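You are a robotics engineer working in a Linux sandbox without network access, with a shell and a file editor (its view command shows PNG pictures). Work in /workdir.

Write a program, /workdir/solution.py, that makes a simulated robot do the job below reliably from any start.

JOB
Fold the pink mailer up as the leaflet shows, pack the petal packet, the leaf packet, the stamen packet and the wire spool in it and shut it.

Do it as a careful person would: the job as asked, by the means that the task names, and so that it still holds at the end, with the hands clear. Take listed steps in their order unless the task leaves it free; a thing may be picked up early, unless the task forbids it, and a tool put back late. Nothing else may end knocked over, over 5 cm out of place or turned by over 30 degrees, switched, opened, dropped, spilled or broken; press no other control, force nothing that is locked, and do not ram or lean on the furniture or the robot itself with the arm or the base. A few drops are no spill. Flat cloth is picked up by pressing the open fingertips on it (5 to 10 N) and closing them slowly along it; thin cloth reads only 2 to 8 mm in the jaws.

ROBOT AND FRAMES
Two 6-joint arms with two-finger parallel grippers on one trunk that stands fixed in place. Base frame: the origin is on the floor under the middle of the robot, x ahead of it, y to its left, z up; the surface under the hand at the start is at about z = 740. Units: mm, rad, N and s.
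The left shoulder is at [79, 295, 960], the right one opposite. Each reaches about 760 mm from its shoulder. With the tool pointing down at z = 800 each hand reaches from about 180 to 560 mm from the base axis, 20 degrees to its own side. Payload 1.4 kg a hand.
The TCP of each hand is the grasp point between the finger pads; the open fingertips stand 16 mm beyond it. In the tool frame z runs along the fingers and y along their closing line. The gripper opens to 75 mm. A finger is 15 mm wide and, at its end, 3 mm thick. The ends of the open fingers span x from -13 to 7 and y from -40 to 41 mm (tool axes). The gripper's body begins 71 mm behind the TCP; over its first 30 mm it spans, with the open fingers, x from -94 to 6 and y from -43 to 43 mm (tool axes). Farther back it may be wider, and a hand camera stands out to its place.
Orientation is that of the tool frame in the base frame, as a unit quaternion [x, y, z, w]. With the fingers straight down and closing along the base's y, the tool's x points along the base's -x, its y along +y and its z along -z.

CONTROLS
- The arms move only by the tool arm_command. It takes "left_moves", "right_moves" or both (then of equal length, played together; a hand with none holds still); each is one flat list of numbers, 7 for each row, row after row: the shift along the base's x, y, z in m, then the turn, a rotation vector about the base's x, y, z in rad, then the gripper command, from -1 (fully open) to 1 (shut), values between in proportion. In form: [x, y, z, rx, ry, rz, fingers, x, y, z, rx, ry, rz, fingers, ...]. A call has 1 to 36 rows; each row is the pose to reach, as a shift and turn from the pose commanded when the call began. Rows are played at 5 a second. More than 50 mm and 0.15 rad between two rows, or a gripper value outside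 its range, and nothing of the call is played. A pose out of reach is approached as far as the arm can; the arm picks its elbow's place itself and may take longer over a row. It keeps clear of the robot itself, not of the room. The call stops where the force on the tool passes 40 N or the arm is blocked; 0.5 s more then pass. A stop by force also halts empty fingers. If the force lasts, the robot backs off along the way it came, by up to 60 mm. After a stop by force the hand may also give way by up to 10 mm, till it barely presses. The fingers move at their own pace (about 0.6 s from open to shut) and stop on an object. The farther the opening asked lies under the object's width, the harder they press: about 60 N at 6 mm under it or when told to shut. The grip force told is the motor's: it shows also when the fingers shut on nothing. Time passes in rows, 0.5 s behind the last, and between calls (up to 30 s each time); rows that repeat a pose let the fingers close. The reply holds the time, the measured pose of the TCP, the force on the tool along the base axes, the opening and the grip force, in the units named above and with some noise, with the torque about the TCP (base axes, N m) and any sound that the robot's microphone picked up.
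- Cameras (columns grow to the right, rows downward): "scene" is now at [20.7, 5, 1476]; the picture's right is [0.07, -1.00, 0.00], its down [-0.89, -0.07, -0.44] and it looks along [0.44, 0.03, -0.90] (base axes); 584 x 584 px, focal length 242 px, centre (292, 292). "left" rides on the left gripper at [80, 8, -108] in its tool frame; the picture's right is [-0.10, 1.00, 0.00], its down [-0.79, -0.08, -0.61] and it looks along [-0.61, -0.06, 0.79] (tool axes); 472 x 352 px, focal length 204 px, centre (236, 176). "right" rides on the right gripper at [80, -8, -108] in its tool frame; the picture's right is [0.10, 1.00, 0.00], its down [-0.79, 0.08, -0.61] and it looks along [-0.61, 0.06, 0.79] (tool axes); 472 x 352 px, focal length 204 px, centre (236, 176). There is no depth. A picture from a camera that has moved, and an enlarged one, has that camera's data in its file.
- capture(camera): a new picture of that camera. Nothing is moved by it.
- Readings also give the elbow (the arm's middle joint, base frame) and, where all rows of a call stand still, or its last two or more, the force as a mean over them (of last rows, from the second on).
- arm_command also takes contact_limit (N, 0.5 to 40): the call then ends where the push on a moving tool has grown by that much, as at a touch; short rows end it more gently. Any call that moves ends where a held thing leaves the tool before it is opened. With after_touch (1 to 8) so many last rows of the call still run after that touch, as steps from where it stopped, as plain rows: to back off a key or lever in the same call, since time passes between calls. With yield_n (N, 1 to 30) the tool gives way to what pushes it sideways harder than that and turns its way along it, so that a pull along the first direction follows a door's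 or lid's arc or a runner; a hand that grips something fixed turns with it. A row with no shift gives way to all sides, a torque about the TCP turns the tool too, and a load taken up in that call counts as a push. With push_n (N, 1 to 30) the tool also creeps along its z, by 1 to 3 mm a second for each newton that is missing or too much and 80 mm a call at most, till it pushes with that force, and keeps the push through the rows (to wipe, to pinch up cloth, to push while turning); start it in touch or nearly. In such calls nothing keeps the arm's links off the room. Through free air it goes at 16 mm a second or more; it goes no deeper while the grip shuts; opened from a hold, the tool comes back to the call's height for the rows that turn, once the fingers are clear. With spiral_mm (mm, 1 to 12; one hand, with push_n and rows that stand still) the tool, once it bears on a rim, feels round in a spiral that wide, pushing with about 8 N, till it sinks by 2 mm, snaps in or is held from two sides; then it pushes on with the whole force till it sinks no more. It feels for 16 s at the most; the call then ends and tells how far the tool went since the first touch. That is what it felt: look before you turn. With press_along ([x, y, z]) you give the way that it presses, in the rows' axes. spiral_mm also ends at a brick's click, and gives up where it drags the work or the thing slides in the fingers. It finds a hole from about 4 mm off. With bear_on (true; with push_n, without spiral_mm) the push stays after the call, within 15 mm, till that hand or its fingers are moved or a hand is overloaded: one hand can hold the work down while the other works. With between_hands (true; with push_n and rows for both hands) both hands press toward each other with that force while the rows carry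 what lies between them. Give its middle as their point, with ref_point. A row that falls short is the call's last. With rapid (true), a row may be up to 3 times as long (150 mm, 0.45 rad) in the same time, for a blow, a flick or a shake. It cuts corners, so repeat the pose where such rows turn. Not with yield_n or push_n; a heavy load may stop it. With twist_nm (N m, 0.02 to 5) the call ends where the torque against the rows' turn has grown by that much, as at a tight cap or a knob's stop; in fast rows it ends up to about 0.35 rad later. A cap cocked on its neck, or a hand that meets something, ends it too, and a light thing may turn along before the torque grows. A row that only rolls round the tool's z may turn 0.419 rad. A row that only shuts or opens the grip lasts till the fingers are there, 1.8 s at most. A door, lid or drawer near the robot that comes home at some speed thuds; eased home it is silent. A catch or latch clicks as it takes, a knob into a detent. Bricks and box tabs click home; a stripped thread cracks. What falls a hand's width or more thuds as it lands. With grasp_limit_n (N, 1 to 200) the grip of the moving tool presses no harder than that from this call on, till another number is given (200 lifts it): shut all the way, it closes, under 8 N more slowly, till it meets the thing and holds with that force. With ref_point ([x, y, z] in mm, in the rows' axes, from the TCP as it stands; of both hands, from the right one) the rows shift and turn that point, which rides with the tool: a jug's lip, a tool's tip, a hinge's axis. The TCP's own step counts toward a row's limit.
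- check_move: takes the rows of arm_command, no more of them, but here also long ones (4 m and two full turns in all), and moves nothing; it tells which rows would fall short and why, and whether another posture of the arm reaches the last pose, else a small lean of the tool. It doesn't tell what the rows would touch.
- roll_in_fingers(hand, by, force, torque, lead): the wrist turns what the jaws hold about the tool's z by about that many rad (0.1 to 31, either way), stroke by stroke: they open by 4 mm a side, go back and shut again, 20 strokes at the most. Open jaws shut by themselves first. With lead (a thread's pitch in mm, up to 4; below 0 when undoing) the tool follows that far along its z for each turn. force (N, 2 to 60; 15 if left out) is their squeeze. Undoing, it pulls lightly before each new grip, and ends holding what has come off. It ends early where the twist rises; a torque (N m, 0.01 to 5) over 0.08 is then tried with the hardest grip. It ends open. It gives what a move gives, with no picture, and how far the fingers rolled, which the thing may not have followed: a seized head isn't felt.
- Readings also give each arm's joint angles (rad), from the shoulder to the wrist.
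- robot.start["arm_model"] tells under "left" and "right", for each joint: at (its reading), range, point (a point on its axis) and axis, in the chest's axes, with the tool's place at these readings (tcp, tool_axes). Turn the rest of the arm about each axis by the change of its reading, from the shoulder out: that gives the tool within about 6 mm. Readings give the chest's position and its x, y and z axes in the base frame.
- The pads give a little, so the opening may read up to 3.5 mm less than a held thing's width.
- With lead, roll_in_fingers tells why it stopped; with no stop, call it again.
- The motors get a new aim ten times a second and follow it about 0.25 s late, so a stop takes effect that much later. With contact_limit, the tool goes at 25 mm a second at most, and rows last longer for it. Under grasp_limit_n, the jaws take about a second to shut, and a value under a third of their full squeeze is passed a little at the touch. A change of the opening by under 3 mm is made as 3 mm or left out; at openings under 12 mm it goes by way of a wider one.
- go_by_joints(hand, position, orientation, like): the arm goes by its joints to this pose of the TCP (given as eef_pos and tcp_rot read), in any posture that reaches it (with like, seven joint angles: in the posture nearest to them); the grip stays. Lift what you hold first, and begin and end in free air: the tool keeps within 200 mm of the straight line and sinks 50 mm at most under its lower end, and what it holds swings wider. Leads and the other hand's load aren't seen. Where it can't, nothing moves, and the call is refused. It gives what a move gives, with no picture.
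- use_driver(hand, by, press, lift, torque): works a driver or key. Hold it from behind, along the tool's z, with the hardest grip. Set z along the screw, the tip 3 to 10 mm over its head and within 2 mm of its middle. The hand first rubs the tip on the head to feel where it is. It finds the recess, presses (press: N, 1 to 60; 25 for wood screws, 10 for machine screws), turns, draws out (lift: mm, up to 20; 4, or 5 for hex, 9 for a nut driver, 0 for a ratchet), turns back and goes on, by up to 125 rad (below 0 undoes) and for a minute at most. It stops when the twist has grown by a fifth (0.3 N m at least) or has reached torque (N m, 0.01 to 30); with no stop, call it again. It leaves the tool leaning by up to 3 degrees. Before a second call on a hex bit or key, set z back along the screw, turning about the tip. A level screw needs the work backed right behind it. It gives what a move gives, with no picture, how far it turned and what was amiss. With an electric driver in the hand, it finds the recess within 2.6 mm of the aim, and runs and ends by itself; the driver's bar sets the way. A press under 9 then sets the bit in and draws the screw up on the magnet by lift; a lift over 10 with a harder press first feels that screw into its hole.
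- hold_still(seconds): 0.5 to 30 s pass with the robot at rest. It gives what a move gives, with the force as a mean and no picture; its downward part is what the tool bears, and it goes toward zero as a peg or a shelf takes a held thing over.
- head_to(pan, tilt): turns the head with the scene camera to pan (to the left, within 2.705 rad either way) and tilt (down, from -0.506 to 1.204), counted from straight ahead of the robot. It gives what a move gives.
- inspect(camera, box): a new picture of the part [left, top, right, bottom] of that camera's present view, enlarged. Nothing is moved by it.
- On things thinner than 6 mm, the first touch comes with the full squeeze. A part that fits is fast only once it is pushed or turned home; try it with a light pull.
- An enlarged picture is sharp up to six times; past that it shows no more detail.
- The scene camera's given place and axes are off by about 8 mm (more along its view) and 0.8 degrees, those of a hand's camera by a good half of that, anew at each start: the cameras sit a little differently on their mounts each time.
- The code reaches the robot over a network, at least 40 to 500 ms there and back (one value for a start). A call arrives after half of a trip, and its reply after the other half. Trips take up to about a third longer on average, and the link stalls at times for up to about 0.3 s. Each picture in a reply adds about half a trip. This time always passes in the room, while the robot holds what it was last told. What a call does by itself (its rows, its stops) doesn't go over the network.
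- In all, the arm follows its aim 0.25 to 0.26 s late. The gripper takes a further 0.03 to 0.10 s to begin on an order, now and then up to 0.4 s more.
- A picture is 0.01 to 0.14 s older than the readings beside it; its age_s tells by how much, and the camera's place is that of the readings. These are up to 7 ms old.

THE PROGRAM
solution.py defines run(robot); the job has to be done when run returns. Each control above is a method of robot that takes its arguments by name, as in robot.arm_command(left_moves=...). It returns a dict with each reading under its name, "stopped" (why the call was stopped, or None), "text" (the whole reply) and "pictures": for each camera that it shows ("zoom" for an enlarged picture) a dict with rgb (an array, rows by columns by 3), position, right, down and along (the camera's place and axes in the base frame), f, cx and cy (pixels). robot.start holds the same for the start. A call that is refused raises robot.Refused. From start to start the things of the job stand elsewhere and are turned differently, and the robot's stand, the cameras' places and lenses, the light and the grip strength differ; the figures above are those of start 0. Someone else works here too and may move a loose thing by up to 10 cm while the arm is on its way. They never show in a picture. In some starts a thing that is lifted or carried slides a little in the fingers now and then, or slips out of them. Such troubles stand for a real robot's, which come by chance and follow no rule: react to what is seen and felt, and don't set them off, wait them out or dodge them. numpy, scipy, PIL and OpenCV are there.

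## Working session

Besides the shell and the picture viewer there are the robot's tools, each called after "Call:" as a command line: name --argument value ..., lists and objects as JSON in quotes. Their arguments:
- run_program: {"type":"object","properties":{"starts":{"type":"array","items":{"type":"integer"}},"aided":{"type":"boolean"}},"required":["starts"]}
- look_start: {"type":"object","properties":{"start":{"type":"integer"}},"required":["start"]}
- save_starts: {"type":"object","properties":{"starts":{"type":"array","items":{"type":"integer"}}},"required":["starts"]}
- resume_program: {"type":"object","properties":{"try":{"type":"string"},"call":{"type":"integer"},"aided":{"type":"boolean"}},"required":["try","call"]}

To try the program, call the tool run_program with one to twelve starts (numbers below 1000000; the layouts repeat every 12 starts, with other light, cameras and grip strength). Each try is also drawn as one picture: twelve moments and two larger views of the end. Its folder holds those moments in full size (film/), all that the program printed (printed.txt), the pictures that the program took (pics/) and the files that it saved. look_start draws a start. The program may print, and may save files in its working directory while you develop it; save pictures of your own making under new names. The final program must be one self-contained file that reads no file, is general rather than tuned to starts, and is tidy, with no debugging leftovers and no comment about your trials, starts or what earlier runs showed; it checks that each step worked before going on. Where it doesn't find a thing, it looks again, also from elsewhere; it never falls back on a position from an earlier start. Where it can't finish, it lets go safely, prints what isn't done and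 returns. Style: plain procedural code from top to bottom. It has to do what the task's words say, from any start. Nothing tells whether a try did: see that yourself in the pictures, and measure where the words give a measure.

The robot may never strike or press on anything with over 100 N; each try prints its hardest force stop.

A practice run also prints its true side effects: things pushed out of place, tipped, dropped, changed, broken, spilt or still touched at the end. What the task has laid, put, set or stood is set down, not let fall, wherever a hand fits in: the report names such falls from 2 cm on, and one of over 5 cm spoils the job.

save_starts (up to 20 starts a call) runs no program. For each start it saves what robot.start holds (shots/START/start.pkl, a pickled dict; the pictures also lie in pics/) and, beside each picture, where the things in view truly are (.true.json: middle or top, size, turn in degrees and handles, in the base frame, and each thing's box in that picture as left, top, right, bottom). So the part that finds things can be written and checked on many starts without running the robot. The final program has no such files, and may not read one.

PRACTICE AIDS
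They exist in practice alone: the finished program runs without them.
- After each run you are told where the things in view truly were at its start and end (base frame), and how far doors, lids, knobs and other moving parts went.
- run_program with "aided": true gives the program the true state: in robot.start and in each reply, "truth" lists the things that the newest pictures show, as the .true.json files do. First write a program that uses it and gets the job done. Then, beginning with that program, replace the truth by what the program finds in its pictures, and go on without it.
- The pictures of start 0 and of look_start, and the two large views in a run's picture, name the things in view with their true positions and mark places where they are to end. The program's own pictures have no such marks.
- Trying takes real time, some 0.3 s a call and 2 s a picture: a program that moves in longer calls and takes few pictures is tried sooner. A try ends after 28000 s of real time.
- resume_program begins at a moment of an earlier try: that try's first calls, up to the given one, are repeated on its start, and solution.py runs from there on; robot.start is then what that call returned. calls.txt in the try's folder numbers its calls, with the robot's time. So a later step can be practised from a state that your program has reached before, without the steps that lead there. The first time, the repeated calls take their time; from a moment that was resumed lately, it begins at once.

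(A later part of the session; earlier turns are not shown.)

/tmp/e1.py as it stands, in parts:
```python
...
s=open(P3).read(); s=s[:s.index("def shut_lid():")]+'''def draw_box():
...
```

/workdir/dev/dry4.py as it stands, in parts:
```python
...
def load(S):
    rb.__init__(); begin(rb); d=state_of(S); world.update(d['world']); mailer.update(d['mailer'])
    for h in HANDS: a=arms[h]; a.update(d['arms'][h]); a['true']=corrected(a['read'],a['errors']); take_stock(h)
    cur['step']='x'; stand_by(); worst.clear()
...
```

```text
truly, at the start (base frame, mm): pink mailer middle [392.0, 17.0, 741.0], turned -173.0 degrees; petal packet middle [461.0, 209.0, 749.0], turned -43.0 degrees; pink mailer inside top [392.0, 13.0, 743.0], turned -173.0 degrees; leaf packet middle [343.0, 247.0, 748.0], turned 144.0 degrees; stamen packet middle [327.0, -395.0, 748.0], turned -92.0 degrees; wire spool middle [249.0, -177.0, 748.0], turned -5.0 degrees; pink mailer right lid wing middle [303.0, -170.0, 741.0], turned to 0.0 degrees (shut 90.0, open 0.0); pink mailer right back ear middle [283.0, -83.0, 741.0], turned to 0.0 degrees (shut 90.0, open 0.0); pink mailer lid middle [412.0, -156.0, 741.0], turned to -0.0 degrees (shut 90.0, open 0.0); pink mailer right front ear middle [263.0, 89.0, 741.0], turned to -0.0 degrees (shut 90.0, open 0.0); pink mailer back wall middle [402.0, -71.0, 741.0], turned to -0.0 degrees (shut 90.0, open 0.0); pink mailer front wall middle [382.0, 104.0, 741.0], turned to 0.0 degrees (shut 90.0, open 0.0); pink mailer right outer wall middle [263.0, 2.0, 741.0], turned to -0.0 degrees (shut 90.0, open 0.0); pink mailer right wall top middle [228.0, -2.0, 741.0], turned to -0.0 degrees (shut 90.0, open 0.0); pink mailer tuck flap middle [422.0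, -239.0, 741.0], turned to -0.0 degrees (shut 90.0, open 0.0); pink mailer right inner wall middle [194.0, -6.0, 741.0], turned to -0.0 degrees (shut 90.0, open 0.0)
truly, at the end (base frame, mm): pink mailer middle [550.0, 6.0, 741.0], turned -86.0 degrees; pink mailer right front ear middle [524.0, -91.0, 772.0], turned to 89.5 degrees (shut 90.0, open 0.0); pink mailer left wall top middle [543.0, 101.0, 805.0], turned to 82.8 degrees (shut 90.0, open 0.0); pink mailer right wall top middle [556.0, -89.0, 805.0], turned to 80.2 degrees (shut 90.0, open 0.0); pink mailer left outer wall middle [543.0, 104.0, 773.0], turned to 89.6 degrees (shut 90.0, open 0.0); pink mailer right outer wall middle [556.0, -92.0, 773.0], turned to 89.6 degrees (shut 90.0, open 0.0); pink mailer right inner wall middle [556.0, -85.0, 775.0], turned to 99.0 degrees (shut 90.0, open 0.0); pink mailer left inner wall middle [544.0, 97.0, 774.0], turned to 97.3 degrees (shut 90.0, open 0.0); pink mailer right lid wing middle [557.0, -81.0, 779.0], turned to 89.0 degrees (shut 90.0, open 0.0); pink mailer left lid wing middle [545.0, 93.0, 779.0], turned to 88.2 degrees (shut 90.0, open 0.0); pink mailer front wall middle [493.0, 2.0, 773.0], turned to 89.3 degrees (shut 90.0, open 0.0); pink mailer tuck flap middle [496.0, 2.0, 772.0], turned to 88.3 degrees (shut 90.0, open 0.0)
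truly, parts that move: pink mailer right lid wing turns from 90 (shut) to 0 (open) degrees: 0 at the start, -26.1 to 92.7 on the way, 89 at the end; pink mailer right back ear turns from 90 (shut) to 0 (open) degrees: 0 at the start, -38.5 to 153.3 on the way, 89.5 at the end; pink mailer lid turns from 90 (shut) to 0 (open) degrees: -0 at the start, -13.2 to 91.3 on the way, 91.3 at the end; pink mailer right front ear turns from 90 (shut) to 0 (open) degrees: -0 at the start, -7.4 to 148.9 on the way, 89.5 at the end; pink mailer back wall turns from 90 (shut) to 0 (open) degrees: -0 at the start, -0 to 150.9 on the way, 91.1 at the end; pink mailer front wall turns from 90 (shut) to 0 (open) degrees: 0 at the start, 0 to 138.5 on the way, 89.3 at the end; pink mailer right outer wall turns from 90 (shut) to 0 (open) degrees: -0 at the start, -0 to 90.2 on the way, 89.6 at the end; pink mailer right wall top turns from 90 (shut) to 0 (open) degrees: -0 at the start, -0 to 93.4 on the way, 80.2 at the end
The mailer is folded, packed and shut.

start 206: the program ran to its end; ended at 1136 s after 480 calls; force stops 0; side effects: none; picture: runs/068_start206/film.png
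truly, at the start (base frame, mm): pink mailer middle [496.0, -92.0, 741.0], turned 96.0 degrees; petal packet middle [310.0, 100.0, 749.0], turned -113.0 degrees; pink mailer inside top [492.0, -92.0, 743.0], turned 96.0 degrees; leaf packet middle [493.0, 305.0, 748.0], turned -118.0 degrees; stamen packet middle [354.0, -412.0, 748.0], turned 56.0 degrees; wire spool middle [276.0, -437.0, 748.0], turned -152.0 degrees; pink mailer left lid wing middle [334.0, -220.0, 741.0], turned to 0.0 degrees (shut 90.0, open 0.0); pink mailer left back ear middle [422.0, -221.0, 741.0], turned to 0.0 degrees (shut 90.0, open 0.0); pink mailer lid middle [322.0, -111.0, 741.0], turned to -0.0 degrees (shut 90.0, open 0.0); pink mailer back wall middle [408.0, -101.0, 741.0], turned to -0.0 degrees (shut 90.0, open 0.0); pink mailer tuck flap middle [240.0, -120.0, 741.0], turned to -0.0 degrees (shut 90.0, open 0.0); pink mailer left outer wall middle [510.0, -221.0, 741.0], turned to -0.0 degrees (shut 90.0, open 0.0); pink mailer left wall top middle [513.0, -256.0, 741.0], turned to 0.0 degrees (shut 90.0, open 0.0); pink mailer left inner wall middle [517.0, -290.0, 741.0], turned to 0.0 degrees (shut 90.0, open 0.0); pink mailer right lid wing middle [310.0, -1.0, 741.0], turned to 0.0 degrees (shut 90.0, open 0.0); pink mailer left front ear middle [595.0, -202.0, 741.0], turned to -0.0 degrees (shut 90.0, open 0.0)
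truly, at the end (base frame, mm): pink mailer middle [560.0, -4.0, 741.0], turned -85.0 degrees; pink mailer left wall top middle [552.0, 91.0, 805.0], turned to 83.9 degrees (shut 90.0, open 0.0); pink mailer right wall top middle [568.0, -99.0, 805.0], turned to 80.6 degrees (shut 90.0, open 0.0); pink mailer left outer wall middle [552.0, 94.0, 773.0], turned to 89.6 degrees (shut 90.0, open 0.0); pink mailer left inner wall middle [552.0, 87.0, 774.0], turned to 96.0 degrees (shut 90.0, open 0.0); pink mailer left lid wing middle [554.0, 83.0, 779.0], turned to 88.4 degrees (shut 90.0, open 0.0); pink mailer right outer wall middle [568.0, -102.0, 773.0], turned to 89.6 degrees (shut 90.0, open 0.0); pink mailer right inner wall middle [567.0, -95.0, 775.0], turned to 98.7 degrees (shut 90.0, open 0.0); pink mailer right lid wing middle [568.0, -91.0, 779.0], turned to 88.9 degrees (shut 90.0, open 0.0); pink mailer front wall middle [503.0, -9.0, 773.0], turned to 89.3 degrees (shut 90.0, open 0.0); pink mailer tuck flap middle [506.0, -8.0, 772.0], turned to 88.3 degrees (shut 90.0, open 0.0)
truly, parts that move: pink mailer left lid wing turns from 90 (shut) to 0 (open) degrees: 0 at the start, 0 to 89.4 on the way, 88.4 at the end; pink mailer left back ear turns from 90 (shut) to 0 (open) degrees: 0 at the start, -44.8 to 149.4 on the way, 89.5 at the end; pink mailer lid turns from 90 (shut) to 0 (open) degrees: -0 at the start, -14.3 to 91.3 on the way, 91.3 at the end; pink mailer back wall turns from 90 (shut) to 0 (open) degrees: -0 at the start, -0 to 152.5 on the way, 91.1 at the end; pink mailer tuck flap turns from 90 (shut) to 0 (open) degrees: -0 at the start, -0.8 to 113.9 on the way, 88.3 at the end; pink mailer left outer wall turns from 90 (shut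) to 0 (open) degrees: -0 at the start, -0.1 to 90.4 on the way, 89.6 at the end; pink mailer left wall top turns from 90 (shut) to 0 (open) degrees: 0 at the start, -0.5 to 98.6 on the way, 83.9 at the end; pink mailer left inner wall turns from 90 (shut) to 0 (open) degrees: 0 at the start, 0 to 104.6 on the way, 96 at the end
The mailer is folded, packed and shut.

start 207: the program ran to its end; ended at 1189 s after 483 calls; force stops 0; side effects: none; picture: runs/068_start207/film.png
truly, at the start (base frame, mm): pink mailer middle [392.0, 37.0, 741.0], turned 115.0 degrees; petal packet middle [334.0, 346.0, 749.0], turned 26.0 degrees; pink mailer inside top [388.0, 35.0, 743.0], turned 115.0 degrees; leaf packet middle [482.0, 262.0, 748.0], turned 82.0 degrees; stamen packet middle [596.0, -251.0, 748.0], turned -68.0 degrees; wire spool middle [393.0, -253.0, 748.0], turned 167.0 degrees; pink mailer right outer wall middle [337.0, 155.0, 741.0], turned to -0.0 degrees (shut 90.0, open 0.0); pink mailer right wall top middle [322.0, 186.0, 741.0], turned to 0.0 degrees (shut 90.0, open 0.0); pink mailer right front ear middle [420.0, 182.0, 741.0], turned to -0.0 degrees (shut 90.0, open 0.0); pink mailer right inner wall middle [307.0, 217.0, 741.0], turned to 0.0 degrees (shut 90.0, open 0.0); pink mailer right back ear middle [263.0, 109.0, 741.0], turned to 0.0 degrees (shut 90.0, open 0.0); pink mailer left lid wing middle [281.0, -137.0, 741.0], turned to 0.0 degrees (shut 90.0, open 0.0); pink mailer front wall middle [471.0, 74.0, 741.0], turned to 0.0 degrees (shut 90.0, open 0.0); pink mailer left back ear middle [365.0, -108.0, 741.0], turned to 0.0 degrees (shut 90.0, open 0.0); pink mailer back wall middle [312.0, 0.0, 741.0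], turned to -0.0 degrees (shut 90.0, open 0.0); pink mailer lid middle [234.0, -37.0, 741.0], turned to -0.0 degrees (shut 90.0, open 0.0)
truly, at the end (base frame, mm): pink mailer middle [543.0, 0.0, 741.0], turned -84.0 degrees; pink mailer right wall top middle [552.0, -95.0, 805.0], turned to 80.0 degrees (shut 90.0, open 0.0); pink mailer left wall top middle [533.0, 94.0, 805.0], turned to 81.8 degrees (shut 90.0, open 0.0); pink mailer left front ear middle [502.0, 91.0, 772.0], turned to 89.5 degrees (shut 90.0, open 0.0); pink mailer right outer wall middle [552.0, -98.0, 773.0], turned to 89.6 degrees (shut 90.0, open 0.0); pink mailer left outer wall middle [533.0, 98.0, 773.0], turned to 89.7 degrees (shut 90.0, open 0.0); pink mailer right inner wall middle [552.0, -91.0, 775.0], turned to 99.2 degrees (shut 90.0, open 0.0); pink mailer right lid wing middle [552.0, -87.0, 779.0], turned to 89.0 degrees (shut 90.0, open 0.0); pink mailer left inner wall middle [534.0, 91.0, 774.0], turned to 98.3 degrees (shut 90.0, open 0.0); pink mailer left lid wing middle [535.0, 87.0, 779.0], turned to 88.2 degrees (shut 90.0, open 0.0); pink mailer front wall middle [486.0, -6.0, 773.0], turned to 89.2 degrees (shut 90.0, open 0.0); pink mailer tuck flap middle [489.0, -6.0, 772.0], turned to 88.3 degrees (shut 90.0, open 0.0)
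truly, parts that move: pink mailer right outer wall turns from 90 (shut) to 0 (open) degrees: -0 at the start, -0 to 90.1 on the way, 89.6 at the end; pink mailer right wall top turns from 90 (shut) to 0 (open) degrees: 0 at the start, 0 to 92.3 on the way, 80 at the end; pink mailer right front ear turns from 90 (shut) to 0 (open) degrees: -0 at the start, -4 to 148.6 on the way, 89.5 at the end; pink mailer right inner wall turns from 90 (shut) to 0 (open) degrees: 0 at the start, 0 to 110.8 on the way, 99.2 at the end; pink mailer right back ear turns from 90 (shut) to 0 (open) degrees: 0 at the start, -42.3 to 147.8 on the way, 89.5 at the end; pink mailer left lid wing turns from 90 (shut) to 0 (open) degrees: 0 at the start, -1.2 to 89 on the way, 88.2 at the end; pink mailer front wall turns from 90 (shut) to 0 (open) degrees: 0 at the start, 0 to 136.7 on the way, 89.2 at the end; pink mailer left back ear turns from 90 (shut) to 0 (open) degrees: 0 at the start, -42.3 to 150.1 on the way, 89.5 at the end
The mailer is folded, packed and shut.

start 208: the program ran to its end; ended at 446 s after 260 calls; force stops 0; side effects: none; picture: runs/068_start208/film.png
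truly, at the start (base frame, mm): pink mailer middle [457.0, -83.0, 741.0], turned -87.0 degrees; petal packet middle [401.0, 248.0, 749.0], turned -6.0 degrees; pink mailer inside top [461.0, -82.0, 743.0], turned -87.0 degrees; leaf packet middle [579.0, 212.0, 748.0], turned -8.0 degrees; stamen packet middle [587.0, -330.0, 748.0], turned -20.0 degrees; wire spool middle [418.0, -429.0, 748.0], turned 154.0 degrees; pink mailer right front ear middle [376.0, -207.0, 741.0], turned to -0.0 degrees (shut 90.0, open 0.0); pink mailer left front ear middle [364.0, 33.0, 741.0], turned to -0.0 degrees (shut 90.0, open 0.0); pink mailer front wall middle [369.0, -87.0, 741.0], turned to 0.0 degrees (shut 90.0, open 0.0); pink mailer right outer wall middle [463.0, -212.0, 741.0], turned to -0.0 degrees (shut 90.0, open 0.0); pink mailer left inner wall middle [447.0, 116.0, 741.0], turned to 0.0 degrees (shut 90.0, open 0.0); pink mailer left wall top middle [448.0, 82.0, 741.0], turned to 0.0 degrees (shut 90.0, open 0.0); pink mailer right wall top middle [465.0, -247.0, 741.0], turned to 0.0 degrees (shut 90.0, open 0.0); pink mailer left outer wall middle [450.0, 47.0, 741.0], turned to -0.0 degrees (shut 90.0, open 0.0); pink mailer right inner wall middle [467.0, -281.0, 741.0], turned to 0.0 degrees (shut 90.0, open 0.0); pink mailer right back ear middle [549.0, -198.0, 741.0], turned to 0.0 degrees (shut 90.0, open 0.0)
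truly, at the end (base frame, mm): pink mailer middle [364.0, 40.0, 742.0], turned -146.0 degrees; petal packet middle [379.0, 447.0, 749.0], turned 1.0 degrees; pink mailer inside top [366.0, 37.0, 743.0], turned -146.0 degrees; leaf packet middle [487.0, 451.0, 748.0], turned 1.0 degrees; stamen packet middle [543.0, -439.0, 748.0], turned 0.0 degrees; wire spool middle [418.0, -429.0, 748.0], turned 154.0 degrees; pink mailer right lid wing middle [371.0, -166.0, 742.0], turned to 0.1 degrees (shut 90.0, open 0.0); pink mailer left front ear middle [414.0, 179.0, 742.0], turned to 0.1 degrees (shut 90.0, open 0.0); pink mailer front wall middle [315.0, 113.0, 742.0], turned to 0.1 degrees (shut 90.0, open 0.0); pink mailer tuck flap middle [508.0, -172.0, 742.0], turned to 0.0 degrees (shut 90.0, open 0.0); pink mailer right back ear middle [313.0, -99.0, 742.0], turned to 0.2 degrees (shut 90.0, open 0.0); pink mailer lid middle [462.0, -104.0, 741.0], turned to 0.0 degrees (shut 90.0, open 0.0); pink mailer left wall top middle [500.0, 133.0, 742.0], turned to 0.3 degrees (shut 90.0, open 0.0); pink mailer left outer wall middle [471.0, 113.0, 742.0], turned to -0.0 degrees (shut 90.0, open 0.0); pink mailer left inner wall middle [529.0, 152.0, 742.0], turned to -0.0 degrees (shut 90.0, open 0.0); pink mailer right inner wall middle [199.0, -72.0, 742.0], turned to 0.0 degrees (shut 90.0, open 0.0)
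truly, parts that move: pink mailer right front ear turns from 90 (shut) to 0 (open) degrees: -0 at the start, -0 to 0.1 on the way, 0 at the end; pink mailer left front ear turns from 90 (shut) to 0 (open) degrees: -0 at the start, -0 to 0.1 on the way, 0.1 at the end; pink mailer front wall turns from 90 (shut) to 0 (open) degrees: 0 at the start, 0 to 0.1 on the way, 0.1 at the end; pink mailer right outer wall turns from 90 (shut) to 0 (open) degrees: -0 at the start, -0 to -0 on the way, -0 at the end; pink mailer left inner wall turns from 90 (shut) to 0 (open) degrees: 0 at the start, 0 to 0 on the way, -0 at the end; pink mailer left wall top turns from 90 (shut) to 0 (open) degrees: 0 at the start, 0 to 0.4 on the way, 0.3 at the end; pink mailer right wall top turns from 90 (shut) to 0 (open) degrees: 0 at the start, 0 to 0.1 on the way, 0.1 at the end; pink mailer left outer wall turns from 90 (shut) to 0 (open) degrees: -0 at the start, -0 to -0 on the way, -0 at the end
Setback: a move fell short
Setback: a move fell short
Setback: a move fell short
Setback: a move fell short
Setback: a move fell short
Setback: a move fell short
Setback: a move fell short
Not done: the walls are not all folded and locked.
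Not done: still to be packed are the petal packet, the leaf packet, the stamen packet, the wire spool.
Not done: the mailer is not shut.

start 209: the program ran to its end; ended at 1415 s after 522 calls; force stops 1, the hardest at 40 N; side effects: none; picture: runs/068_start209/film.png
truly, at the start (base frame, mm): pink mailer middle [375.0, 28.0, 741.0], turned -63.0 degrees; petal packet middle [414.0, 375.0, 749.0], turned 166.0 degrees; pink mailer inside top [379.0, 30.0, 743.0], turned -63.0 degrees; leaf packet middle [560.0, 277.0, 748.0], turned -22.0 degrees; stamen packet middle [420.0, -349.0, 748.0], turned -17.0 degrees; wire spool middle [609.0, -137.0, 748.0], turned 54.0 degrees; pink mailer left wall top middle [299.0, 174.0, 741.0], turned to 0.0 degrees (shut 90.0, open 0.0); pink mailer left inner wall middle [284.0, 205.0, 741.0], turned to 0.0 degrees (shut 90.0, open 0.0); pink mailer left outer wall middle [315.0, 143.0, 741.0], turned to -0.0 degrees (shut 90.0, open 0.0); pink mailer left back ear middle [397.0, 174.0, 741.0], turned to 0.0 degrees (shut 90.0, open 0.0); pink mailer left front ear middle [243.0, 95.0, 741.0], turned to -0.0 degrees (shut 90.0, open 0.0); pink mailer left lid wing middle [480.0, 206.0, 741.0], turned to 0.0 degrees (shut 90.0, open 0.0); pink mailer front wall middle [297.0, -12.0, 741.0], turned to 0.0 degrees (shut 90.0, open 0.0); pink mailer right front ear middle [353.0, -119.0, 741.0], turned to -0.0 degrees (shut 90.0, open 0.0); pink mailer back wall middle [453.0, 68.0, 741.0], turned to -0.0 degrees (shut 90.0, open 0.0); pink mailer lid middle [530.0, 108.0, 741.0], turned to -0.0 degrees (shut 90.0, open 0.0)
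truly, at the end (base frame, mm): pink mailer middle [526.0, -24.0, 741.0], turned -92.0 degrees; pink mailer right wall top middle [524.0, -119.0, 805.0], turned to 80.7 degrees (shut 90.0, open 0.0); pink mailer right outer wall middle [524.0, -123.0, 773.0], turned to 89.6 degrees (shut 90.0, open 0.0); pink mailer right inner wall middle [524.0, -116.0, 775.0], turned to 98.6 degrees (shut 90.0, open 0.0); pink mailer right lid wing middle [525.0, -112.0, 779.0], turned to 89.0 degrees (shut 90.0, open 0.0); pink mailer left front ear middle [497.0, 72.0, 772.0], turned to 89.5 degrees (shut 90.0, open 0.0); pink mailer left wall top middle [529.0, 71.0, 805.0], turned to 84.8 degrees (shut 90.0, open 0.0); pink mailer left outer wall middle [529.0, 74.0, 773.0], turned to 89.6 degrees (shut 90.0, open 0.0); pink mailer left inner wall middle [529.0, 67.0, 774.0], turned to 95.3 degrees (shut 90.0, open 0.0); pink mailer left lid wing middle [530.0, 63.0, 779.0], turned to 88.2 degrees (shut 90.0, open 0.0); pink mailer front wall middle [470.0, -23.0, 773.0], turned to 89.2 degrees (shut 90.0, open 0.0); pink mailer tuck flap middle [473.0, -23.0, 772.0], turned to 88.3 degrees (shut 90.0, open 0.0); pink mailer lid middle [527.0, -24.0, 802.0], turned to 91.3 degrees (shut 90.0, open 0.0)
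truly, parts that move: pink mailer left wall top turns from 90 (shut) to 0 (open) degrees: 0 at the start, -0.6 to 98.5 on the way, 84.8 at the end; pink mailer left inner wall turns from 90 (shut) to 0 (open) degrees: 0 at the start, 0 to 110.5 on the way, 95.3 at the end; pink mailer left outer wall turns from 90 (shut) to 0 (open) degrees: -0 at the start, -0.1 to 90.4 on the way, 89.6 at the end; pink mailer left back ear turns from 90 (shut) to 0 (open) degrees: 0 at the start, -42.6 to 153.6 on the way, 89.5 at the end; pink mailer left front ear turns from 90 (shut) to 0 (open) degrees: -0 at the start, -12.6 to 149.2 on the way, 89.5 at the end; pink mailer left lid wing turns from 90 (shut) to 0 (open) degrees: 0 at the start, -1 to 93.3 on the way, 88.2 at the end; pink mailer front wall turns from 90 (shut) to 0 (open) degrees: 0 at the start, 0 to 141 on the way, 89.2 at the end; pink mailer right front ear turns from 90 (shut) to 0 (open) degrees: -0 at the start, -12.6 to 153.8 on the way, 89.5 at the end
Setback: stopped in row 2 (right hand): the force on the tool passed its limit at 40 N (the readings are from after the stop); the commanded pose is now the measured one
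Setback: a move fell short
While the left hand drew back: it found no way there; nothing moved
While the right hand drew back: a move fell short
The mailer is folded, packed and shut.

start 210: the program ran to its end; ended at 1114 s after 456 calls; force stops 0; side effects: none; picture: runs/068_start210/film.png
truly, at the start (base frame, mm): pink mailer middle [472.0, -49.0, 741.0], turned -109.0 degrees; petal packet middle [362.0, 204.0, 749.0], turned 80.0 degrees; pink mailer inside top [476.0, -50.0, 743.0], turned -109.0 degrees; leaf packet middle [599.0, 268.0, 748.0], turned -51.0 degrees; stamen packet middle [490.0, -348.0, 748.0], turned 105.0 degrees; wire spool middle [378.0, -328.0, 748.0], turned -147.0 degrees; pink mailer right inner wall middle [406.0, -237.0, 741.0], turned to 0.0 degrees (shut 90.0, open 0.0); pink mailer right wall top middle [418.0, -205.0, 741.0], turned to 0.0 degrees (shut 90.0, open 0.0); pink mailer right front ear middle [351.0, -134.0, 741.0], turned to -0.0 degrees (shut 90.0, open 0.0); pink mailer right outer wall middle [429.0, -172.0, 741.0], turned to -0.0 degrees (shut 90.0, open 0.0); pink mailer left front ear middle [430.0, 93.0, 741.0], turned to -0.0 degrees (shut 90.0, open 0.0); pink mailer front wall middle [389.0, -20.0, 741.0], turned to 0.0 degrees (shut 90.0, open 0.0); pink mailer right back ear middle [514.0, -191.0, 741.0], turned to 0.0 degrees (shut 90.0, open 0.0); pink mailer left outer wall middle [515.0, 74.0, 741.0], turned to -0.0 degrees (shut 90.0, open 0.0); pink mailer left wall top middle [527.0, 106.0, 741.0], turned to 0.0 degrees (shut 90.0, open 0.0); pink mailer left inner wall middle [538.0, 139.0, 741.0], turned to 0.0 degrees (shut 90.0, open 0.0)
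truly, at the end (base frame, mm): pink mailer middle [541.0, 1.0, 741.0], turned -89.0 degrees; pink mailer right wall top middle [543.0, -94.0, 805.0], turned to 79.8 degrees (shut 90.0, open 0.0); pink mailer left wall top middle [540.0, 96.0, 805.0], turned to 83.4 degrees (shut 90.0, open 0.0); pink mailer right outer wall middle [543.0, -98.0, 773.0], turned to 89.6 degrees (shut 90.0, open 0.0); pink mailer left outer wall middle [539.0, 99.0, 773.0], turned to 89.6 degrees (shut 90.0, open 0.0); pink mailer right inner wall middle [542.0, -90.0, 775.0], turned to 99.4 degrees (shut 90.0, open 0.0); pink mailer right lid wing middle [543.0, -86.0, 779.0], turned to 89.0 degrees (shut 90.0, open 0.0); pink mailer left inner wall middle [540.0, 93.0, 774.0], turned to 96.5 degrees (shut 90.0, open 0.0); pink mailer left lid wing middle [541.0, 89.0, 779.0], turned to 88.3 degrees (shut 90.0, open 0.0); pink mailer front wall middle [484.0, 0.0, 773.0], turned to 89.2 degrees (shut 90.0, open 0.0); pink mailer tuck flap middle [487.0, 0.0, 772.0], turned to 88.3 degrees (shut 90.0, open 0.0)
truly, parts that move: pink mailer right inner wall turns from 90 (shut) to 0 (open) degrees: 0 at the start, 0 to 110.9 on the way, 99.4 at the end; pink mailer right wall top turns from 90 (shut) to 0 (open) degrees: 0 at the start, 0 to 96.4 on the way, 79.8 at the end; pink mailer right front ear turns from 90 (shut) to 0 (open) degrees: -0 at the start, -7.2 to 151.4 on the way, 89.5 at the end; pink mailer right outer wall turns from 90 (shut) to 0 (open) degrees: -0 at the start, -0 to 90.4 on the way, 89.6 at the end; pink mailer left front ear turns from 90 (shut) to 0 (open) degrees: -0 at the start, -7.2 to 152.5 on the way, 89.5 at the end; pink mailer front wall turns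 from 90 (shut) to 0 (open) degrees: 0 at the start, 0 to 138.4 on the way, 89.2 at the end; pink mailer right back ear turns from 90 (shut) to 0 (open) degrees: 0 at the start, -44.1 to 151.9 on the way, 89.5 at the end; pink mailer left outer wall turns from 90 (shut) to 0 (open) degrees: -0 at the start, -0.1 to 90.4 on the way, 89.6 at the end
The mailer is folded, packed and shut.

start 211: the program ran to its end; ended at 1325 s after 465 calls; force stops 1, the hardest at 40 N; side effects: none; picture: runs/068_start211/film.png
truly, at the start (base frame, mm): pink mailer middle [469.0, -69.0, 741.0], turned -126.0 degrees; petal packet middle [461.0, 170.0, 749.0], turned 114.0 degrees; pink mailer inside top [472.0, -71.0, 743.0], turned -126.0 degrees; leaf packet middle [555.0, 212.0, 748.0], turned -96.0 degrees; stamen packet middle [414.0, -343.0, 748.0], turned 97.0 degrees; wire spool middle [666.0, -404.0, 748.0], turned 68.0 degrees; pink mailer right inner wall middle [350.0, -229.0, 741.0], turned to 0.0 degrees (shut 90.0, open 0.0); pink mailer right wall top middle [371.0, -201.0, 741.0], turned to 0.0 degrees (shut 90.0, open 0.0); pink mailer right outer wall middle [391.0, -173.0, 741.0], turned to -0.0 degrees (shut 90.0, open 0.0); pink mailer right front ear middle [328.0, -114.0, 741.0], turned to -0.0 degrees (shut 90.0, open 0.0); pink mailer front wall middle [398.0, -17.0, 741.0], turned to 0.0 degrees (shut 90.0, open 0.0); pink mailer right back ear middle [467.0, -217.0, 741.0], turned to 0.0 degrees (shut 90.0, open 0.0); pink mailer left front ear middle [470.0, 79.0, 741.0], turned to -0.0 degrees (shut 90.0, open 0.0); pink mailer right lid wing middle [544.0, -261.0, 741.0], turned to 0.0 degrees (shut 90.0, open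 0.0); pink mailer back wall middle [540.0, -121.0, 741.0], turned to -0.0 degrees (shut 90.0, open 0.0); pink mailer left outer wall middle [546.0, 36.0, 741.0], turned to -0.0 degrees (shut 90.0, open 0.0)
truly, at the end (base frame, mm): pink mailer middle [548.0, 13.0, 741.0], turned -86.0 degrees; pink mailer left wall top middle [540.0, 107.0, 805.0], turned to 82.8 degrees (shut 90.0, open 0.0); pink mailer right wall top middle [555.0, -82.0, 805.0], turned to 79.5 degrees (shut 90.0, open 0.0); pink mailer left outer wall middle [540.0, 111.0, 773.0], turned to 89.6 degrees (shut 90.0, open 0.0); pink mailer right outer wall middle [555.0, -86.0, 773.0], turned to 89.7 degrees (shut 90.0, open 0.0); pink mailer left inner wall middle [541.0, 104.0, 774.0], turned to 97.3 degrees (shut 90.0, open 0.0); pink mailer right inner wall middle [555.0, -79.0, 775.0], turned to 99.8 degrees (shut 90.0, open 0.0); pink mailer left lid wing middle [542.0, 100.0, 779.0], turned to 88.2 degrees (shut 90.0, open 0.0); pink mailer right lid wing middle [556.0, -74.0, 779.0], turned to 89.0 degrees (shut 90.0, open 0.0); pink mailer front wall middle [491.0, 8.0, 773.0], turned to 89.3 degrees (shut 90.0, open 0.0); pink mailer tuck flap middle [494.0, 8.0, 772.0], turned to 88.2 degrees (shut 90.0, open 0.0)
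truly, parts that move: pink mailer right inner wall turns from 90 (shut) to 0 (open) degrees: 0 at the start, 0 to 111.7 on the way, 99.8 at the end; pink mailer right wall top turns from 90 (shut) to 0 (open) degrees: 0 at the start, 0 to 93.3 on the way, 79.5 at the end; pink mailer right outer wall turns from 90 (shut) to 0 (open) degrees: -0 at the start, -0 to 90 on the way, 89.7 at the end; pink mailer right front ear turns from 90 (shut) to 0 (open) degrees: -0 at the start, -5.9 to 147.6 on the way, 89.5 at the end; pink mailer front wall turns from 90 (shut) to 0 (open) degrees: 0 at the start, 0 to 137.8 on the way, 89.3 at the end; pink mailer right back ear turns from 90 (shut) to 0 (open) degrees: 0 at the start, -35.1 to 147.8 on the way, 89.5 at the end; pink mailer left front ear turns from 90 (shut) to 0 (open) degrees: -0 at the start, -5.9 to 153.6 on the way, 89.5 at the end; pink mailer right lid wing turns from 90 (shut) to 0 (open) degrees: 0 at the start, -25.3 to 91.4 on the way, 89 at the end
Setback: stopped in row 1 (right hand): the force on the tool passed its limit at 40 N (the readings are from after the stop); the commanded pose is now the measured one
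The mailer is folded, packed and shut.
```

```bash
cd /workdir; ls runs/068_start200 runs/068_start200/pics | head -30; tail -30 runs/068_start200/calls.txt | cut -c1-220; cat src/harness.py
```

```text
runs/068_start200:
calls.txt
film
film.png
pics
printed.txt
solution.py

runs/068_start200/pics:
000_left.json
000_left.png
000_right.json
000_right.png
000_scene.json
000_scene.png
002_zoom.json
002_zoom.png
003_zoom.json
003_zoom.png
006_left.json
006_left.png
008_left.json
008_left.png
011_left.json
011_left.png
013_left.json
013_left.png
015_left.json
015_left.png
018_left.json
223 282.3 s capture
224 282.4 s capture
225 286.1 s arm_command
226 289.3 s arm_command
227 291.2 s arm_command
228 294.3 s arm_command
229 294.4 s inspect
230 296.4 s arm_command
231 296.4 s inspect
232 296.5 s inspect
233 296.6 s inspect
234 298.6 s arm_command
235 298.7 s capture
236 298.8 s capture
237 298.9 s capture
238 299.0 s capture
239 302.6 s arm_command
240 305.8 s arm_command
241 307.8 s arm_command
242 310.8 s arm_command
243 310.8 s inspect
244 312.8 s arm_command
245 312.8 s inspect
246 312.9 s inspect
247 313.0 s inspect
248 315.1 s arm_command
249 315.1 s capture
250 315.2 s capture
251 315.3 s capture
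252 315.4 s capture
# ======== dev harness
import pickle,sys,time,base64,zlib,traceback
np.set_printoptions(precision=1,suppress=True,linewidth=220)
LOG=open('log.txt','w'); DEV=dict(truth={},shown={},rec=[],calls=0,states={},stop=None,zoom=(),resume=None,hook=None)
def log(*a): print(*a,file=LOG,flush=True)
SHORT={'front wall':'front','back wall':'back','lid':'lid','tuck flap':'tuck'}
for _s in HANDS: SHORT.update({_s+' outer wall':_s+' outer',_s+' wall top':_s+' top',_s+' inner wall':_s+' inner',_s+' front ear':_s+' front ear',_s+' back ear':_s+' back ear',_s+' lid wing':_s+' wing'})
def ab(k): return k.replace('left ','L').replace('right ','R').replace('front ear','fe').replace('back ear','be').replace('outer','O').replace('inner','I').replace('top','S').replace('wing','W').replace('front','F').replace('back','K').replace('bearing','b')
def short(s): return ' '.join('%s=%.0f'%(ab(k),v) for k,v in s.items() if abs(v)>.6)
def iv(v): return '(%s)'%','.join('%.0f'%x for x in v)
def true_shape():
    d={SHORT[n[12:]]:t['now'] for n,t in DEV['truth'].items() if 'now' in t}; t=DEV['truth'].get('pink mailer')
    if t:
        d.update(x=t['centre'][0],y=t['centre'][1],bearing=wrap(t['yaw']+90),tilt=t['tilt'])
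        if 'gauge' in DEV: d['x'],d['y'],_=mine(vec(d['x'],d['y'],0)); d['bearing']=wrap(d['bearing']+DEV['gauge'][0])
    return d
def mine(p): a,t,m=DEV['gauge']; return turn(UP,a)@(np.array(p,float)-t)+m
def true_things():
    s=true_shape(); out=[]
    for n in SIZES:
        t=DEV['truth'].get(n)
        if t and 'gauge' in DEV:
            p=mine(t['centre']); l=(p-vec(s['x'],s['y'],TABLE))@turn(UP,s['bearing']-90)
            out.append('%s%s%s'%(n[:2],'in'+iv([*l,wrap(t['yaw']-s['bearing'],180)]) if norm(l[:2])<110 else iv([*p[:2],p[2]-TABLE,wrap(t['yaw'],180)]),' tilt%d'%t['tilt'] if t['tilt']>3 else ''))
    return out
def news():
    s=true_shape(); ch={k:v for k,v in s.items() if abs(v-DEV['shown'].get(k,0))>1.6}; DEV['shown'].update(ch)
    return ' '.join('%s=%.0f'%(ab(k),v) for k,v in ch.items())
class Spy:
    def __init__(s,r): s.r=r; s.start=r.start; s.Refused=r.Refused; s.note(r.start)
    def note(s,r):
        for t in r.get('truth',[]): DEV['truth'][t['name']]=t
    def __getattr__(s,n):
        def f(**k):
            r=getattr(s.r,n)(**k); s.note(r); DEV['calls']+=1
            if n in('inspect','capture'):
                p=list(r['pictures'].values())[0]; DEV['rec'].append(dict(call=DEV['calls'],by=sys._getframe(2).f_code.co_name,kind=k['camera'],pic={a:b for a,b in p.items() if a!='rgb'},truth=true_shape(),mailer=dict(mailer)))
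            else:
                extra=[l for l in r['text'].splitlines() if l.startswith(('heard','stopped')) or 'reach' in l or 'leant' in l or 'short' in l]
                if extra: log('  NOTE',DEV['calls'],extra)
            return r
        return f
def who():
    f=sys._getframe(2); names=[]
    while f and f.f_code.co_name not in('perform','run'):
        if f.f_code.co_name not in('move','play','<module>','_play','wait'): names.append('%s:%d'%(f.f_code.co_name,f.f_lineno-f.f_code.co_firstlineno))
        f=f.f_back
    return names
_play=play
def play(steps,options):
    names=who(); want={h:steps[-1][h]['p'] for h in steps[0]}; j3={h:min(s[h]['q'][2] for s in steps) for h in want}
    try: _play(steps,options)
    finally:
        if names and not any(n.startswith(('stand_by','calibrate','clear_view')) for n in names):
            log('  #%d %s'%(DEV['calls'],names[0]),*['%s%s e%s g%.1f f%.0f'%(h[0],iv(local(where(h)[0])),iv((where(h)[0]-want[h])@turn(UP,mailer['bearing']-90)),opening(h),norm(world['reply'][h+'_wrist_force']))+(' ff%.0f'%world['reply'][h+'_finger_force'] if 'pinch' in names[0] else '')+(' STRETCH%.1f'%j3[h] if j3[h]<.75 else '') for h in want],'|',news())
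    if any(n.split(':')[0] in DEV['zoom'] or n in DEV['zoom'] for n in names[:1]): scene_view([at(0,0,50)+190*level(b) for b in(0,90,180,270)])
_wait=wait
def wait(seconds): _wait(seconds); log('  #%d wait |'%DEV['calls'],news())
def state():
    w={k:v for k,v in world.items() if k not in('robot','reply','scene','first view')}; f=world['first view']
    w['first view']={k:(np.uint8(v) if k in('pink','pale','table') else v) for k,v in f.items() if k not in('red','blue','bright')}
    return base64.b85encode(zlib.compress(pickle.dumps(dict(world=w,mailer=dict(mailer),gauge=DEV.get('gauge'),arms={h:{k:arms[h].get(k) for k in('read','errors','colours')} for h in HANDS})))).decode()
_look=look
def look():
    _look(); t=true_shape()
    if 'gauge' not in DEV and 'x' in t:
        m=DEV['cal']; DEV['gauge']=(wrap(m['bearing']-t['bearing']),vec(t['x'],t['y'],0),vec(m['x'],m['y'],0)); t=true_shape()
    DEV['shown']=dict(t); DEV['states'][DEV['calls']]=state(); dump()
    log('LOOK #%d t=%.0f'%(DEV['calls'],world['reply']['time_s']),short(mailer),'u%.3f'%DEV.get('un',0),'| ERR',' '.join('%s%+.0f'%(ab(k),wrap(mailer[k]-v)) for k,v in t.items() if k in mailer and abs(wrap(mailer[k]-v))>(2 if k in('x','y','bearing') else 4)),*([x for x in true_things() if 'in(' in x or 'tilt' in x]),world['packed'] or '')
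_un=unexplained
def unexplained(view,shape): DEV['un']=_un(view,shape); return DEV['un']
_csc=calibrate_scene_camera
def calibrate_scene_camera(): _csc(); DEV['cal']=dict(mailer)
_ft=find_things
def find_things(): _ft(); log('  things',*['%s%s'%(n[:2],iv(p)) for n,p in world['things'].items()],'| true',*true_things())
_f1=find_thing
def find_thing(view,name,colours,near=None):
    p=_f1(view,name,colours,near)
    if 'q' in view: log('  hand sees',name[:2],p if p is None else iv(p),'| true',*[x for x in true_things() if x[:2]==name[:2]])
    return p
class Quit(BaseException): pass
_next=next_step
def next_step():
    step=_next()
    if step[0] is None: return step
    def f(*a): perform(step)
    f.__name__=step[0].__name__
    return (f,*step[1:])
def perform(step):
    if DEV['stop'] and DEV['stop'](step): raise Quit
    log('STEP',step[0].__name__,*[a if isinstance(a,str) else ','.join(map(ab,a)) if isinstance(a,list) else '%.0f'%a for a in step[1:]])
    try: step[0](*step[1:])
    except Setback as e: log('SETBACK',e); raise
def dump(): pickle.dump(dict(rec=DEV['rec'],states=DEV['states']),open('rec.pkl','wb'))
_begin=begin
def begin(robot):
    if DEV['resume']:
        robot.start=dict(robot.start,pictures=robot.r.capture(camera='scene')['pictures']); DEV['calls']+=1; log(sorted(robot.start))
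    _begin(robot)
    if DEV['resume']:
        key=min(DEV['resume'],key=lambda t:abs(t-robot.start['time_s'])); log('resume',key,robot.start['time_s']); d=pickle.loads(zlib.decompress(base64.b85decode(DEV['resume'][key]))); world.update(d['world']); mailer.update(d['mailer']); DEV['gauge']=d['gauge']; world['calibrated']=True
        for k in('pink','pale','table'): world['first view'][k]=np.float32(world['first view'][k])
        for h in HANDS:
            a=arms[h]; a.update(d['arms'][h]); a['true']=corrected(a['read'],a['errors']); take_stock(h); aim_anew(h)
        if DEV['hook']: DEV['hook']()
_run=run
def run(robot):
    try: _run(Spy(robot))
    except Quit: log('QUIT')
    except Exception: log('CRASH',traceback.format_exc()); raise
    finally: dump(); log('END t=%.0f'%world['reply']['time_s'],short(true_shape()),*true_things())
```

View /workdir/runs/068_start200/film.png

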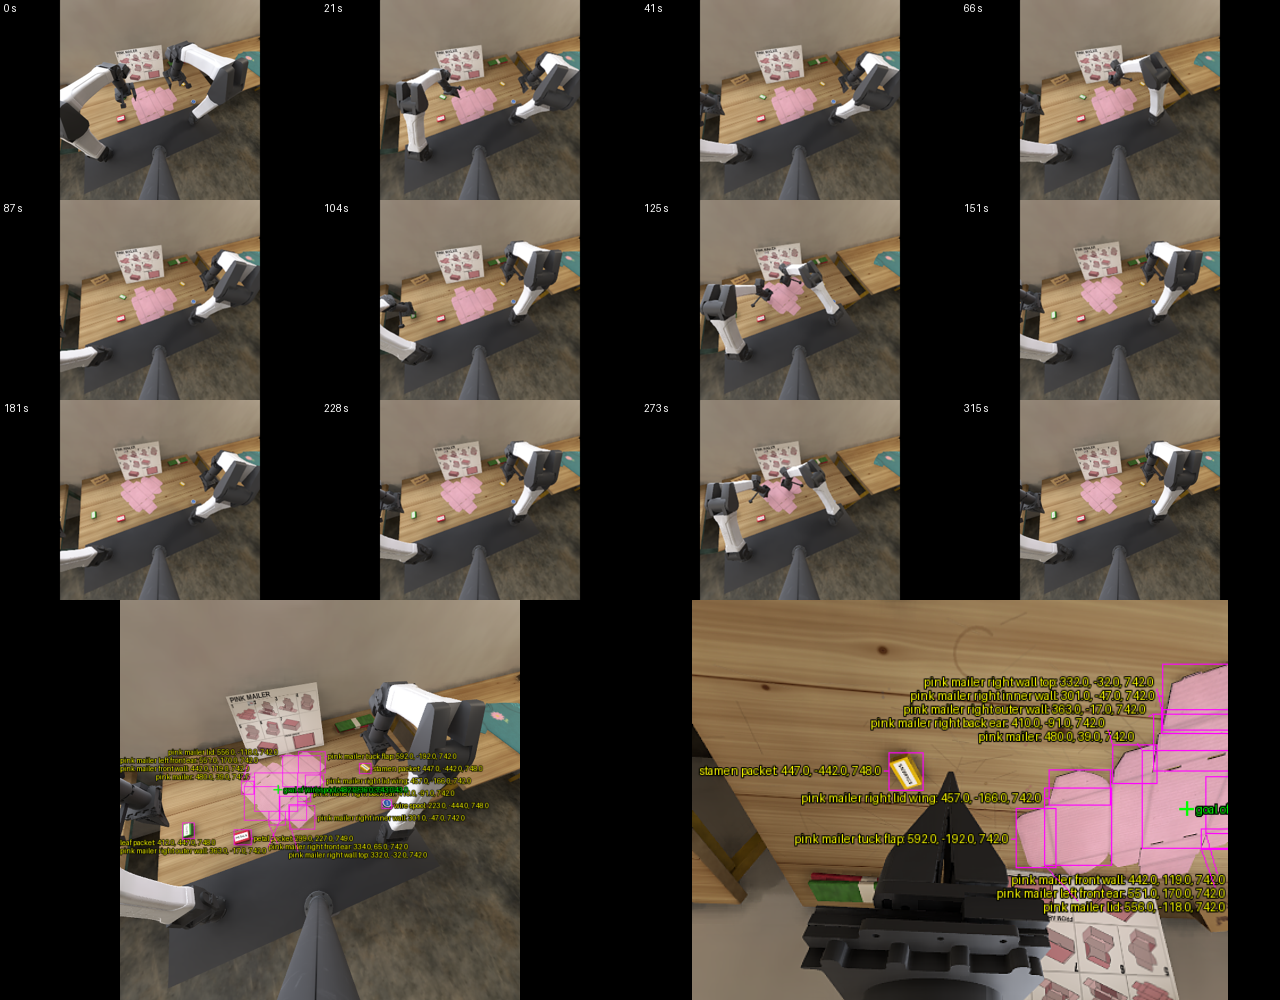

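Call:
save_starts --starts '[200,201,202,203,208]'

```text
shots/200: start.pkl, pics/000_scene.true.json, pics/000_right.true.json, pics/000_left.true.json
shots/201: start.pkl, pics/000_scene.true.json, pics/000_right.true.json, pics/000_left.true.json
shots/202: start.pkl, pics/000_scene.true.json, pics/000_right.true.json, pics/000_left.true.json
shots/203: start.pkl, pics/000_scene.true.json, pics/000_right.true.json, pics/000_left.true.json
shots/208: start.pkl, pics/000_scene.true.json, pics/000_right.true.json, pics/000_left.true.json
```

```bash
cd /workdir; cat > dev/starts.py <<'EOF'
import pickle,glob,json,re,numpy as np,os
rows=[]
for d in glob.glob('shots/*'):
    n=int(os.path.basename(d)); s=pickle.load(open(d+'/start.pkl','rb'))
    t=json.load(open(glob.glob(d+'/pics/*scene.true.json')[0]))
    if isinstance(t,dict): t=t.get('things',t)
    m=[x for x in t if x['name']=='pink mailer']
    key=[k for k in s if 'head' in k]
    rows.append((n%12,n,np.round(s[key[0]],2).tolist(),[(np.round(x['centre'][:2]).tolist(),round(x['yaw'])) for x in m]))
for r in sorted(rows): print(*r)
EOF
python3 dev/starts.py
```

```text
0 0 [0.07, 1.11] [([365.0, 81.0], -89)]
0 108 [0.05, 1.1] [([365.0, 81.0], -89)]
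0 120 [-0.0, 1.11] [([365.0, 81.0], -89)]
0 132 [0.02, 1.11] [([365.0, 81.0], -89)]
0 144 [0.01, 0.98] [([365.0, 81.0], -89)]
0 156 [0.04, 1.11] [([365.0, 81.0], -89)]
1 1 [-0.09, 1.13] [([392.0, 17.0], -173)]
1 25 [-0.12, 1.13] [([392.0, 17.0], -173)]
1 109 [-0.15, 1.13] [([392.0, 17.0], -173)]
1 121 [-0.15, 1.13] [([392.0, 17.0], -173)]
1 133 [-0.14, 1.12] [([392.0, 17.0], -173)]
1 145 [-0.15, 1.13] [([392.0, 17.0], -173)]
1 157 [-0.11, 1.03] [([392.0, 17.0], -173)]
2 2 [-0.19, 1.09] [([496.0, -92.0], 96)]
2 110 [-0.22, 1.13] [([496.0, -92.0], 96)]
2 122 [-0.18, 1.09] [([496.0, -92.0], 96)]
2 134 [-0.18, 1.11] [([496.0, -92.0], 96)]
2 146 [-0.17, 1.09] [([496.0, -92.0], 96)]
2 158 [-0.14, 1.04] [([496.0, -92.0], 96)]
3 3 [0.14, 1.08] [([392.0, 37.0], 115)]
3 111 [0.1, 1.05] [([392.0, 37.0], 115)]
3 123 [0.17, 1.09] [([392.0, 37.0], 115)]
3 135 [0.16, 1.08] [([392.0, 37.0], 115)]
3 147 [0.16, 1.06] [([392.0, 37.0], 115)]
4 4 [-0.1, 1.0] [([457.0, -83.0], -87)]
4 100 [-0.15, 1.0] [([457.0, -83.0], -87)]
4 112 [-0.12, 1.02] [([457.0, -83.0], -87)]
4 124 [-0.15, 1.02] [([457.0, -83.0], -87)]
4 136 [-0.21, 0.91] [([457.0, -83.0], -87)]
4 148 [-0.15, 1.07] [([457.0, -83.0], -87)]
4 208 [-0.2, 1.01] [([457.0, -83.0], -87)]
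5 5 [0.06, 1.06] [([375.0, 28.0], -63)]
5 101 [-0.01, 1.06] [([375.0, 28.0], -63)]
5 113 [-0.01, 0.97] [([375.0, 28.0], -63)]
5 125 [0.04, 1.05] [([375.0, 28.0], -63)]
5 137 [0.09, 0.98] [([375.0, 28.0], -63)]
5 149 [0.03, 1.05] [([375.0, 28.0], -63)]
6 6 [-0.11, 1.07] [([472.0, -49.0], -109)]
6 102 [-0.07, 1.05] [([472.0, -49.0], -109)]
6 114 [-0.12, 1.08] [([472.0, -49.0], -109)]
6 126 [-0.02, 0.88] [([472.0, -49.0], -109)]
6 138 [-0.1, 1.04] [([472.0, -49.0], -109)]
6 150 [-0.16, 1.07] [([472.0, -49.0], -109)]
7 7 [-0.29, 0.96] [([469.0, -69.0], -126)]
7 103 [-0.18, 0.99] [([469.0, -69.0], -126)]
7 115 [-0.09, 0.98] [([469.0, -69.0], -126)]
7 127 [-0.25, 1.12] [([469.0, -69.0], -126)]
7 139 [0.04, 0.94] [([469.0, -69.0], -126)]
7 151 [-0.13, 1.02] [([469.0, -69.0], -126)]
8 8 [-0.28, 1.1] [([336.0, -20.0], -173)]
8 104 [-0.28, 1.12] [([336.0, -20.0], -173)]
8 116 [-0.22, 1.13] [([336.0, -20.0], -173)]
8 128 [-0.28, 1.11] [([336.0, -20.0], -173)]
8 140 [-0.31, 1.13] [([336.0, -20.0], -173)]
8 152 [-0.3, 1.12] [([336.0, -20.0], -173)]
8 200 [-0.35, 1.12] [([336.0, -20.0], -173)]
9 9 [-0.12, 1.12] [([390.0, -11.0], -133)]
9 105 [-0.06, 1.06] [([390.0, -11.0], -133)]
9 117 [-0.16, 1.12] [([390.0, -11.0], -133)]
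9 129 [-0.08, 1.11] [([390.0, -11.0], -133)]
9 141 [-0.09, 1.11] [([390.0, -11.0], -133)]
9 153 [-0.09, 1.11] [([390.0, -11.0], -133)]
9 201 [-0.1, 1.12] [([390.0, -11.0], -133)]
10 10 [0.18, 1.12] [([338.0, 95.0], -96)]
10 106 [0.22, 1.1] [([338.0, 95.0], -96)]
10 118 [0.17, 1.06] [([338.0, 94.0], -96)]
10 130 [0.17, 1.11] [([338.0, 95.0], -96)]
10 142 [0.19, 1.02] [([338.0, 94.0], -96)]
10 154 [0.21, 1.07] [([338.0, 95.0], -96)]
10 202 [0.14, 1.2] [([338.0, 94.0], -96)]
11 11 [-0.08, 0.97] [([376.0, -20.0], -168)]
11 107 [-0.06, 1.06] [([376.0, -20.0], -168)]
11 119 [-0.09, 1.08] [([376.0, -20.0], -168)]
11 131 [-0.16, 1.08] [([376.0, -19.0], -168)]
11 143 [-0.1, 1.09] [([376.0, -20.0], -168)]
11 155 [-0.06, 1.1] [([376.0, -20.0], -168)]
11 203 [-0.14, 1.09] [([376.0, -20.0], -168)]
```

```bash
cd /workdir; cat dev/off.py | head -40; cat runs/068_start200/pics/002_zoom.json; for s in 202 208; do echo $s; tail -42 runs/068_start$s/calls.txt | awk '{printf "%s:%s:%s ", $1,$2,substr($4,1,3)}'; echo; done
```

```text
import pickle,sys,time,glob,json
for f in ('p1_core','p2_vision'): exec(open('/workdir/src/%s.py'%f).read())
np.set_printoptions(precision=1,suppress=True,linewidth=220)
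def rec(run):
    d=pickle.load(open(glob.glob('/workdir/runs/%s/rec.pkl'%run)[0],'rb'))
    for r in d['rec']: r['pic']['rgb']=cv2.imdecode(r['pic']['rgb'],1)
    return d
def load(f):
    p=json.load(open(f+'.json')); p['rgb']=cv2.imread(f+'.png')[...,::-1].copy(); return p
def true0(s): 
    t=json.load(open('/workdir/shots/%d/pics/000_scene.true.json'%s)); return {x['name']:x for x in (t if isinstance(t,list) else t.get('things',t))}
import base64,zlib
def looks(run):
    """yield (call, truth, mailer before, picture) for each mailer_view; sets world from the saved state"""
    d=pickle.load(open('/workdir/runs/%s/rec.pkl'%run,'rb')); files=sorted(glob.glob('/workdir/runs/%s/pics/*.json'%run),key=lambda f:int(f.split('/')[-1].split('_')[0]))
    metas=[(f,json.load(open(f))) for f in files]; out=[]; j=0
    for r in d['rec']:
        while not(abs(metas[j][1]['f']-r['pic']['f'])<.01 and abs(metas[j][1]['cx']-r['pic']['cx'])<.01 and np.allclose(metas[j][1]['position'],r['pic']['position'],atol=.2)): j+=1
        r['file']=metas[j][0][:-5]; j+=1
        if r['call'] in d['states']: r['state']=d['states'][r['call']]; out.append(r)
    return out
def enter(r):
    s=pickle.loads(zlib.decompress(base64.b85decode(r['state']))); world.update(s['world']); mailer.clear(); mailer.update(r['mailer'])
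    for k in('pink','pale','table'): world['first view'][k]=np.float32(world['first view'][k])
    return mark_card(shifted(as_view(load(r['file'])),world['scene errors']))
{"position": [16.8, -22.6, 1475.8], "right": [-0.338, -0.9412, 0.0], "down": [-0.8451, 0.3035, -0.4402], "along": [0.4143, -0.1488, -0.8979], "f": 331.8, "cx": 361.6, "cy": 269.5, "age_s": 0.095}202
358:650.9:arm 359:652.7:arm 360:655.3:arm 361:656.5:go_ 362:657.7:go_ 363:659.5:arm 364:663.0:arm 365:664.8:arm 366:668.2:arm 367:669.5:arm 368:670.0:ins 369:672.5:arm 370:673.0:ins 371:673.8:ins 372:674.5:ins 373:675.3:ins 374:676.0:ins 375:676.8:ins 376:679.4:arm 377:683.3:arm 378:684.5:go_ 379:685.7:go_ 380:687.5:arm 381:690.1:arm 382:691.9:arm 383:694.5:arm 384:695.8:go_ 385:697.0:go_ 386:698.8:arm 387:702.2:arm 388:704.0:arm 389:707.4:arm 390:708.6:arm 391:709.2:ins 392:711.7:arm 393:712.2:ins 394:713.0:ins 395:713.8:ins 396:714.5:ins 397:715.3:ins 398:716.1:ins 399:718.9:arm 
208
219:371.9:arm 220:374.2:arm 221:375.1:go_ 222:376.1:go_ 223:377.6:arm 224:381.1:arm 225:382.6:arm 226:385.9:arm 227:386.8:arm 228:386.9:ins 229:392.1:arm 230:393.6:arm 231:394.5:go_ 232:395.4:go_ 233:396.9:arm 234:399.5:arm 235:401.1:arm 236:403.4:arm 237:404.2:go_ 238:405.1:go_ 239:406.8:arm 240:410.3:arm 241:411.8:arm 242:415.2:arm 243:416.1:arm 244:416.2:ins 245:421.4:arm 246:422.9:arm 247:423.8:go_ 248:424.7:go_ 249:426.2:arm 250:428.7:arm 251:430.2:arm 252:432.5:arm 253:433.4:go_ 254:434.3:go_ 255:436.2:arm 256:439.7:arm 257:441.2:arm 258:444.5:arm 259:445.4:arm 260:445.5:ins 
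```

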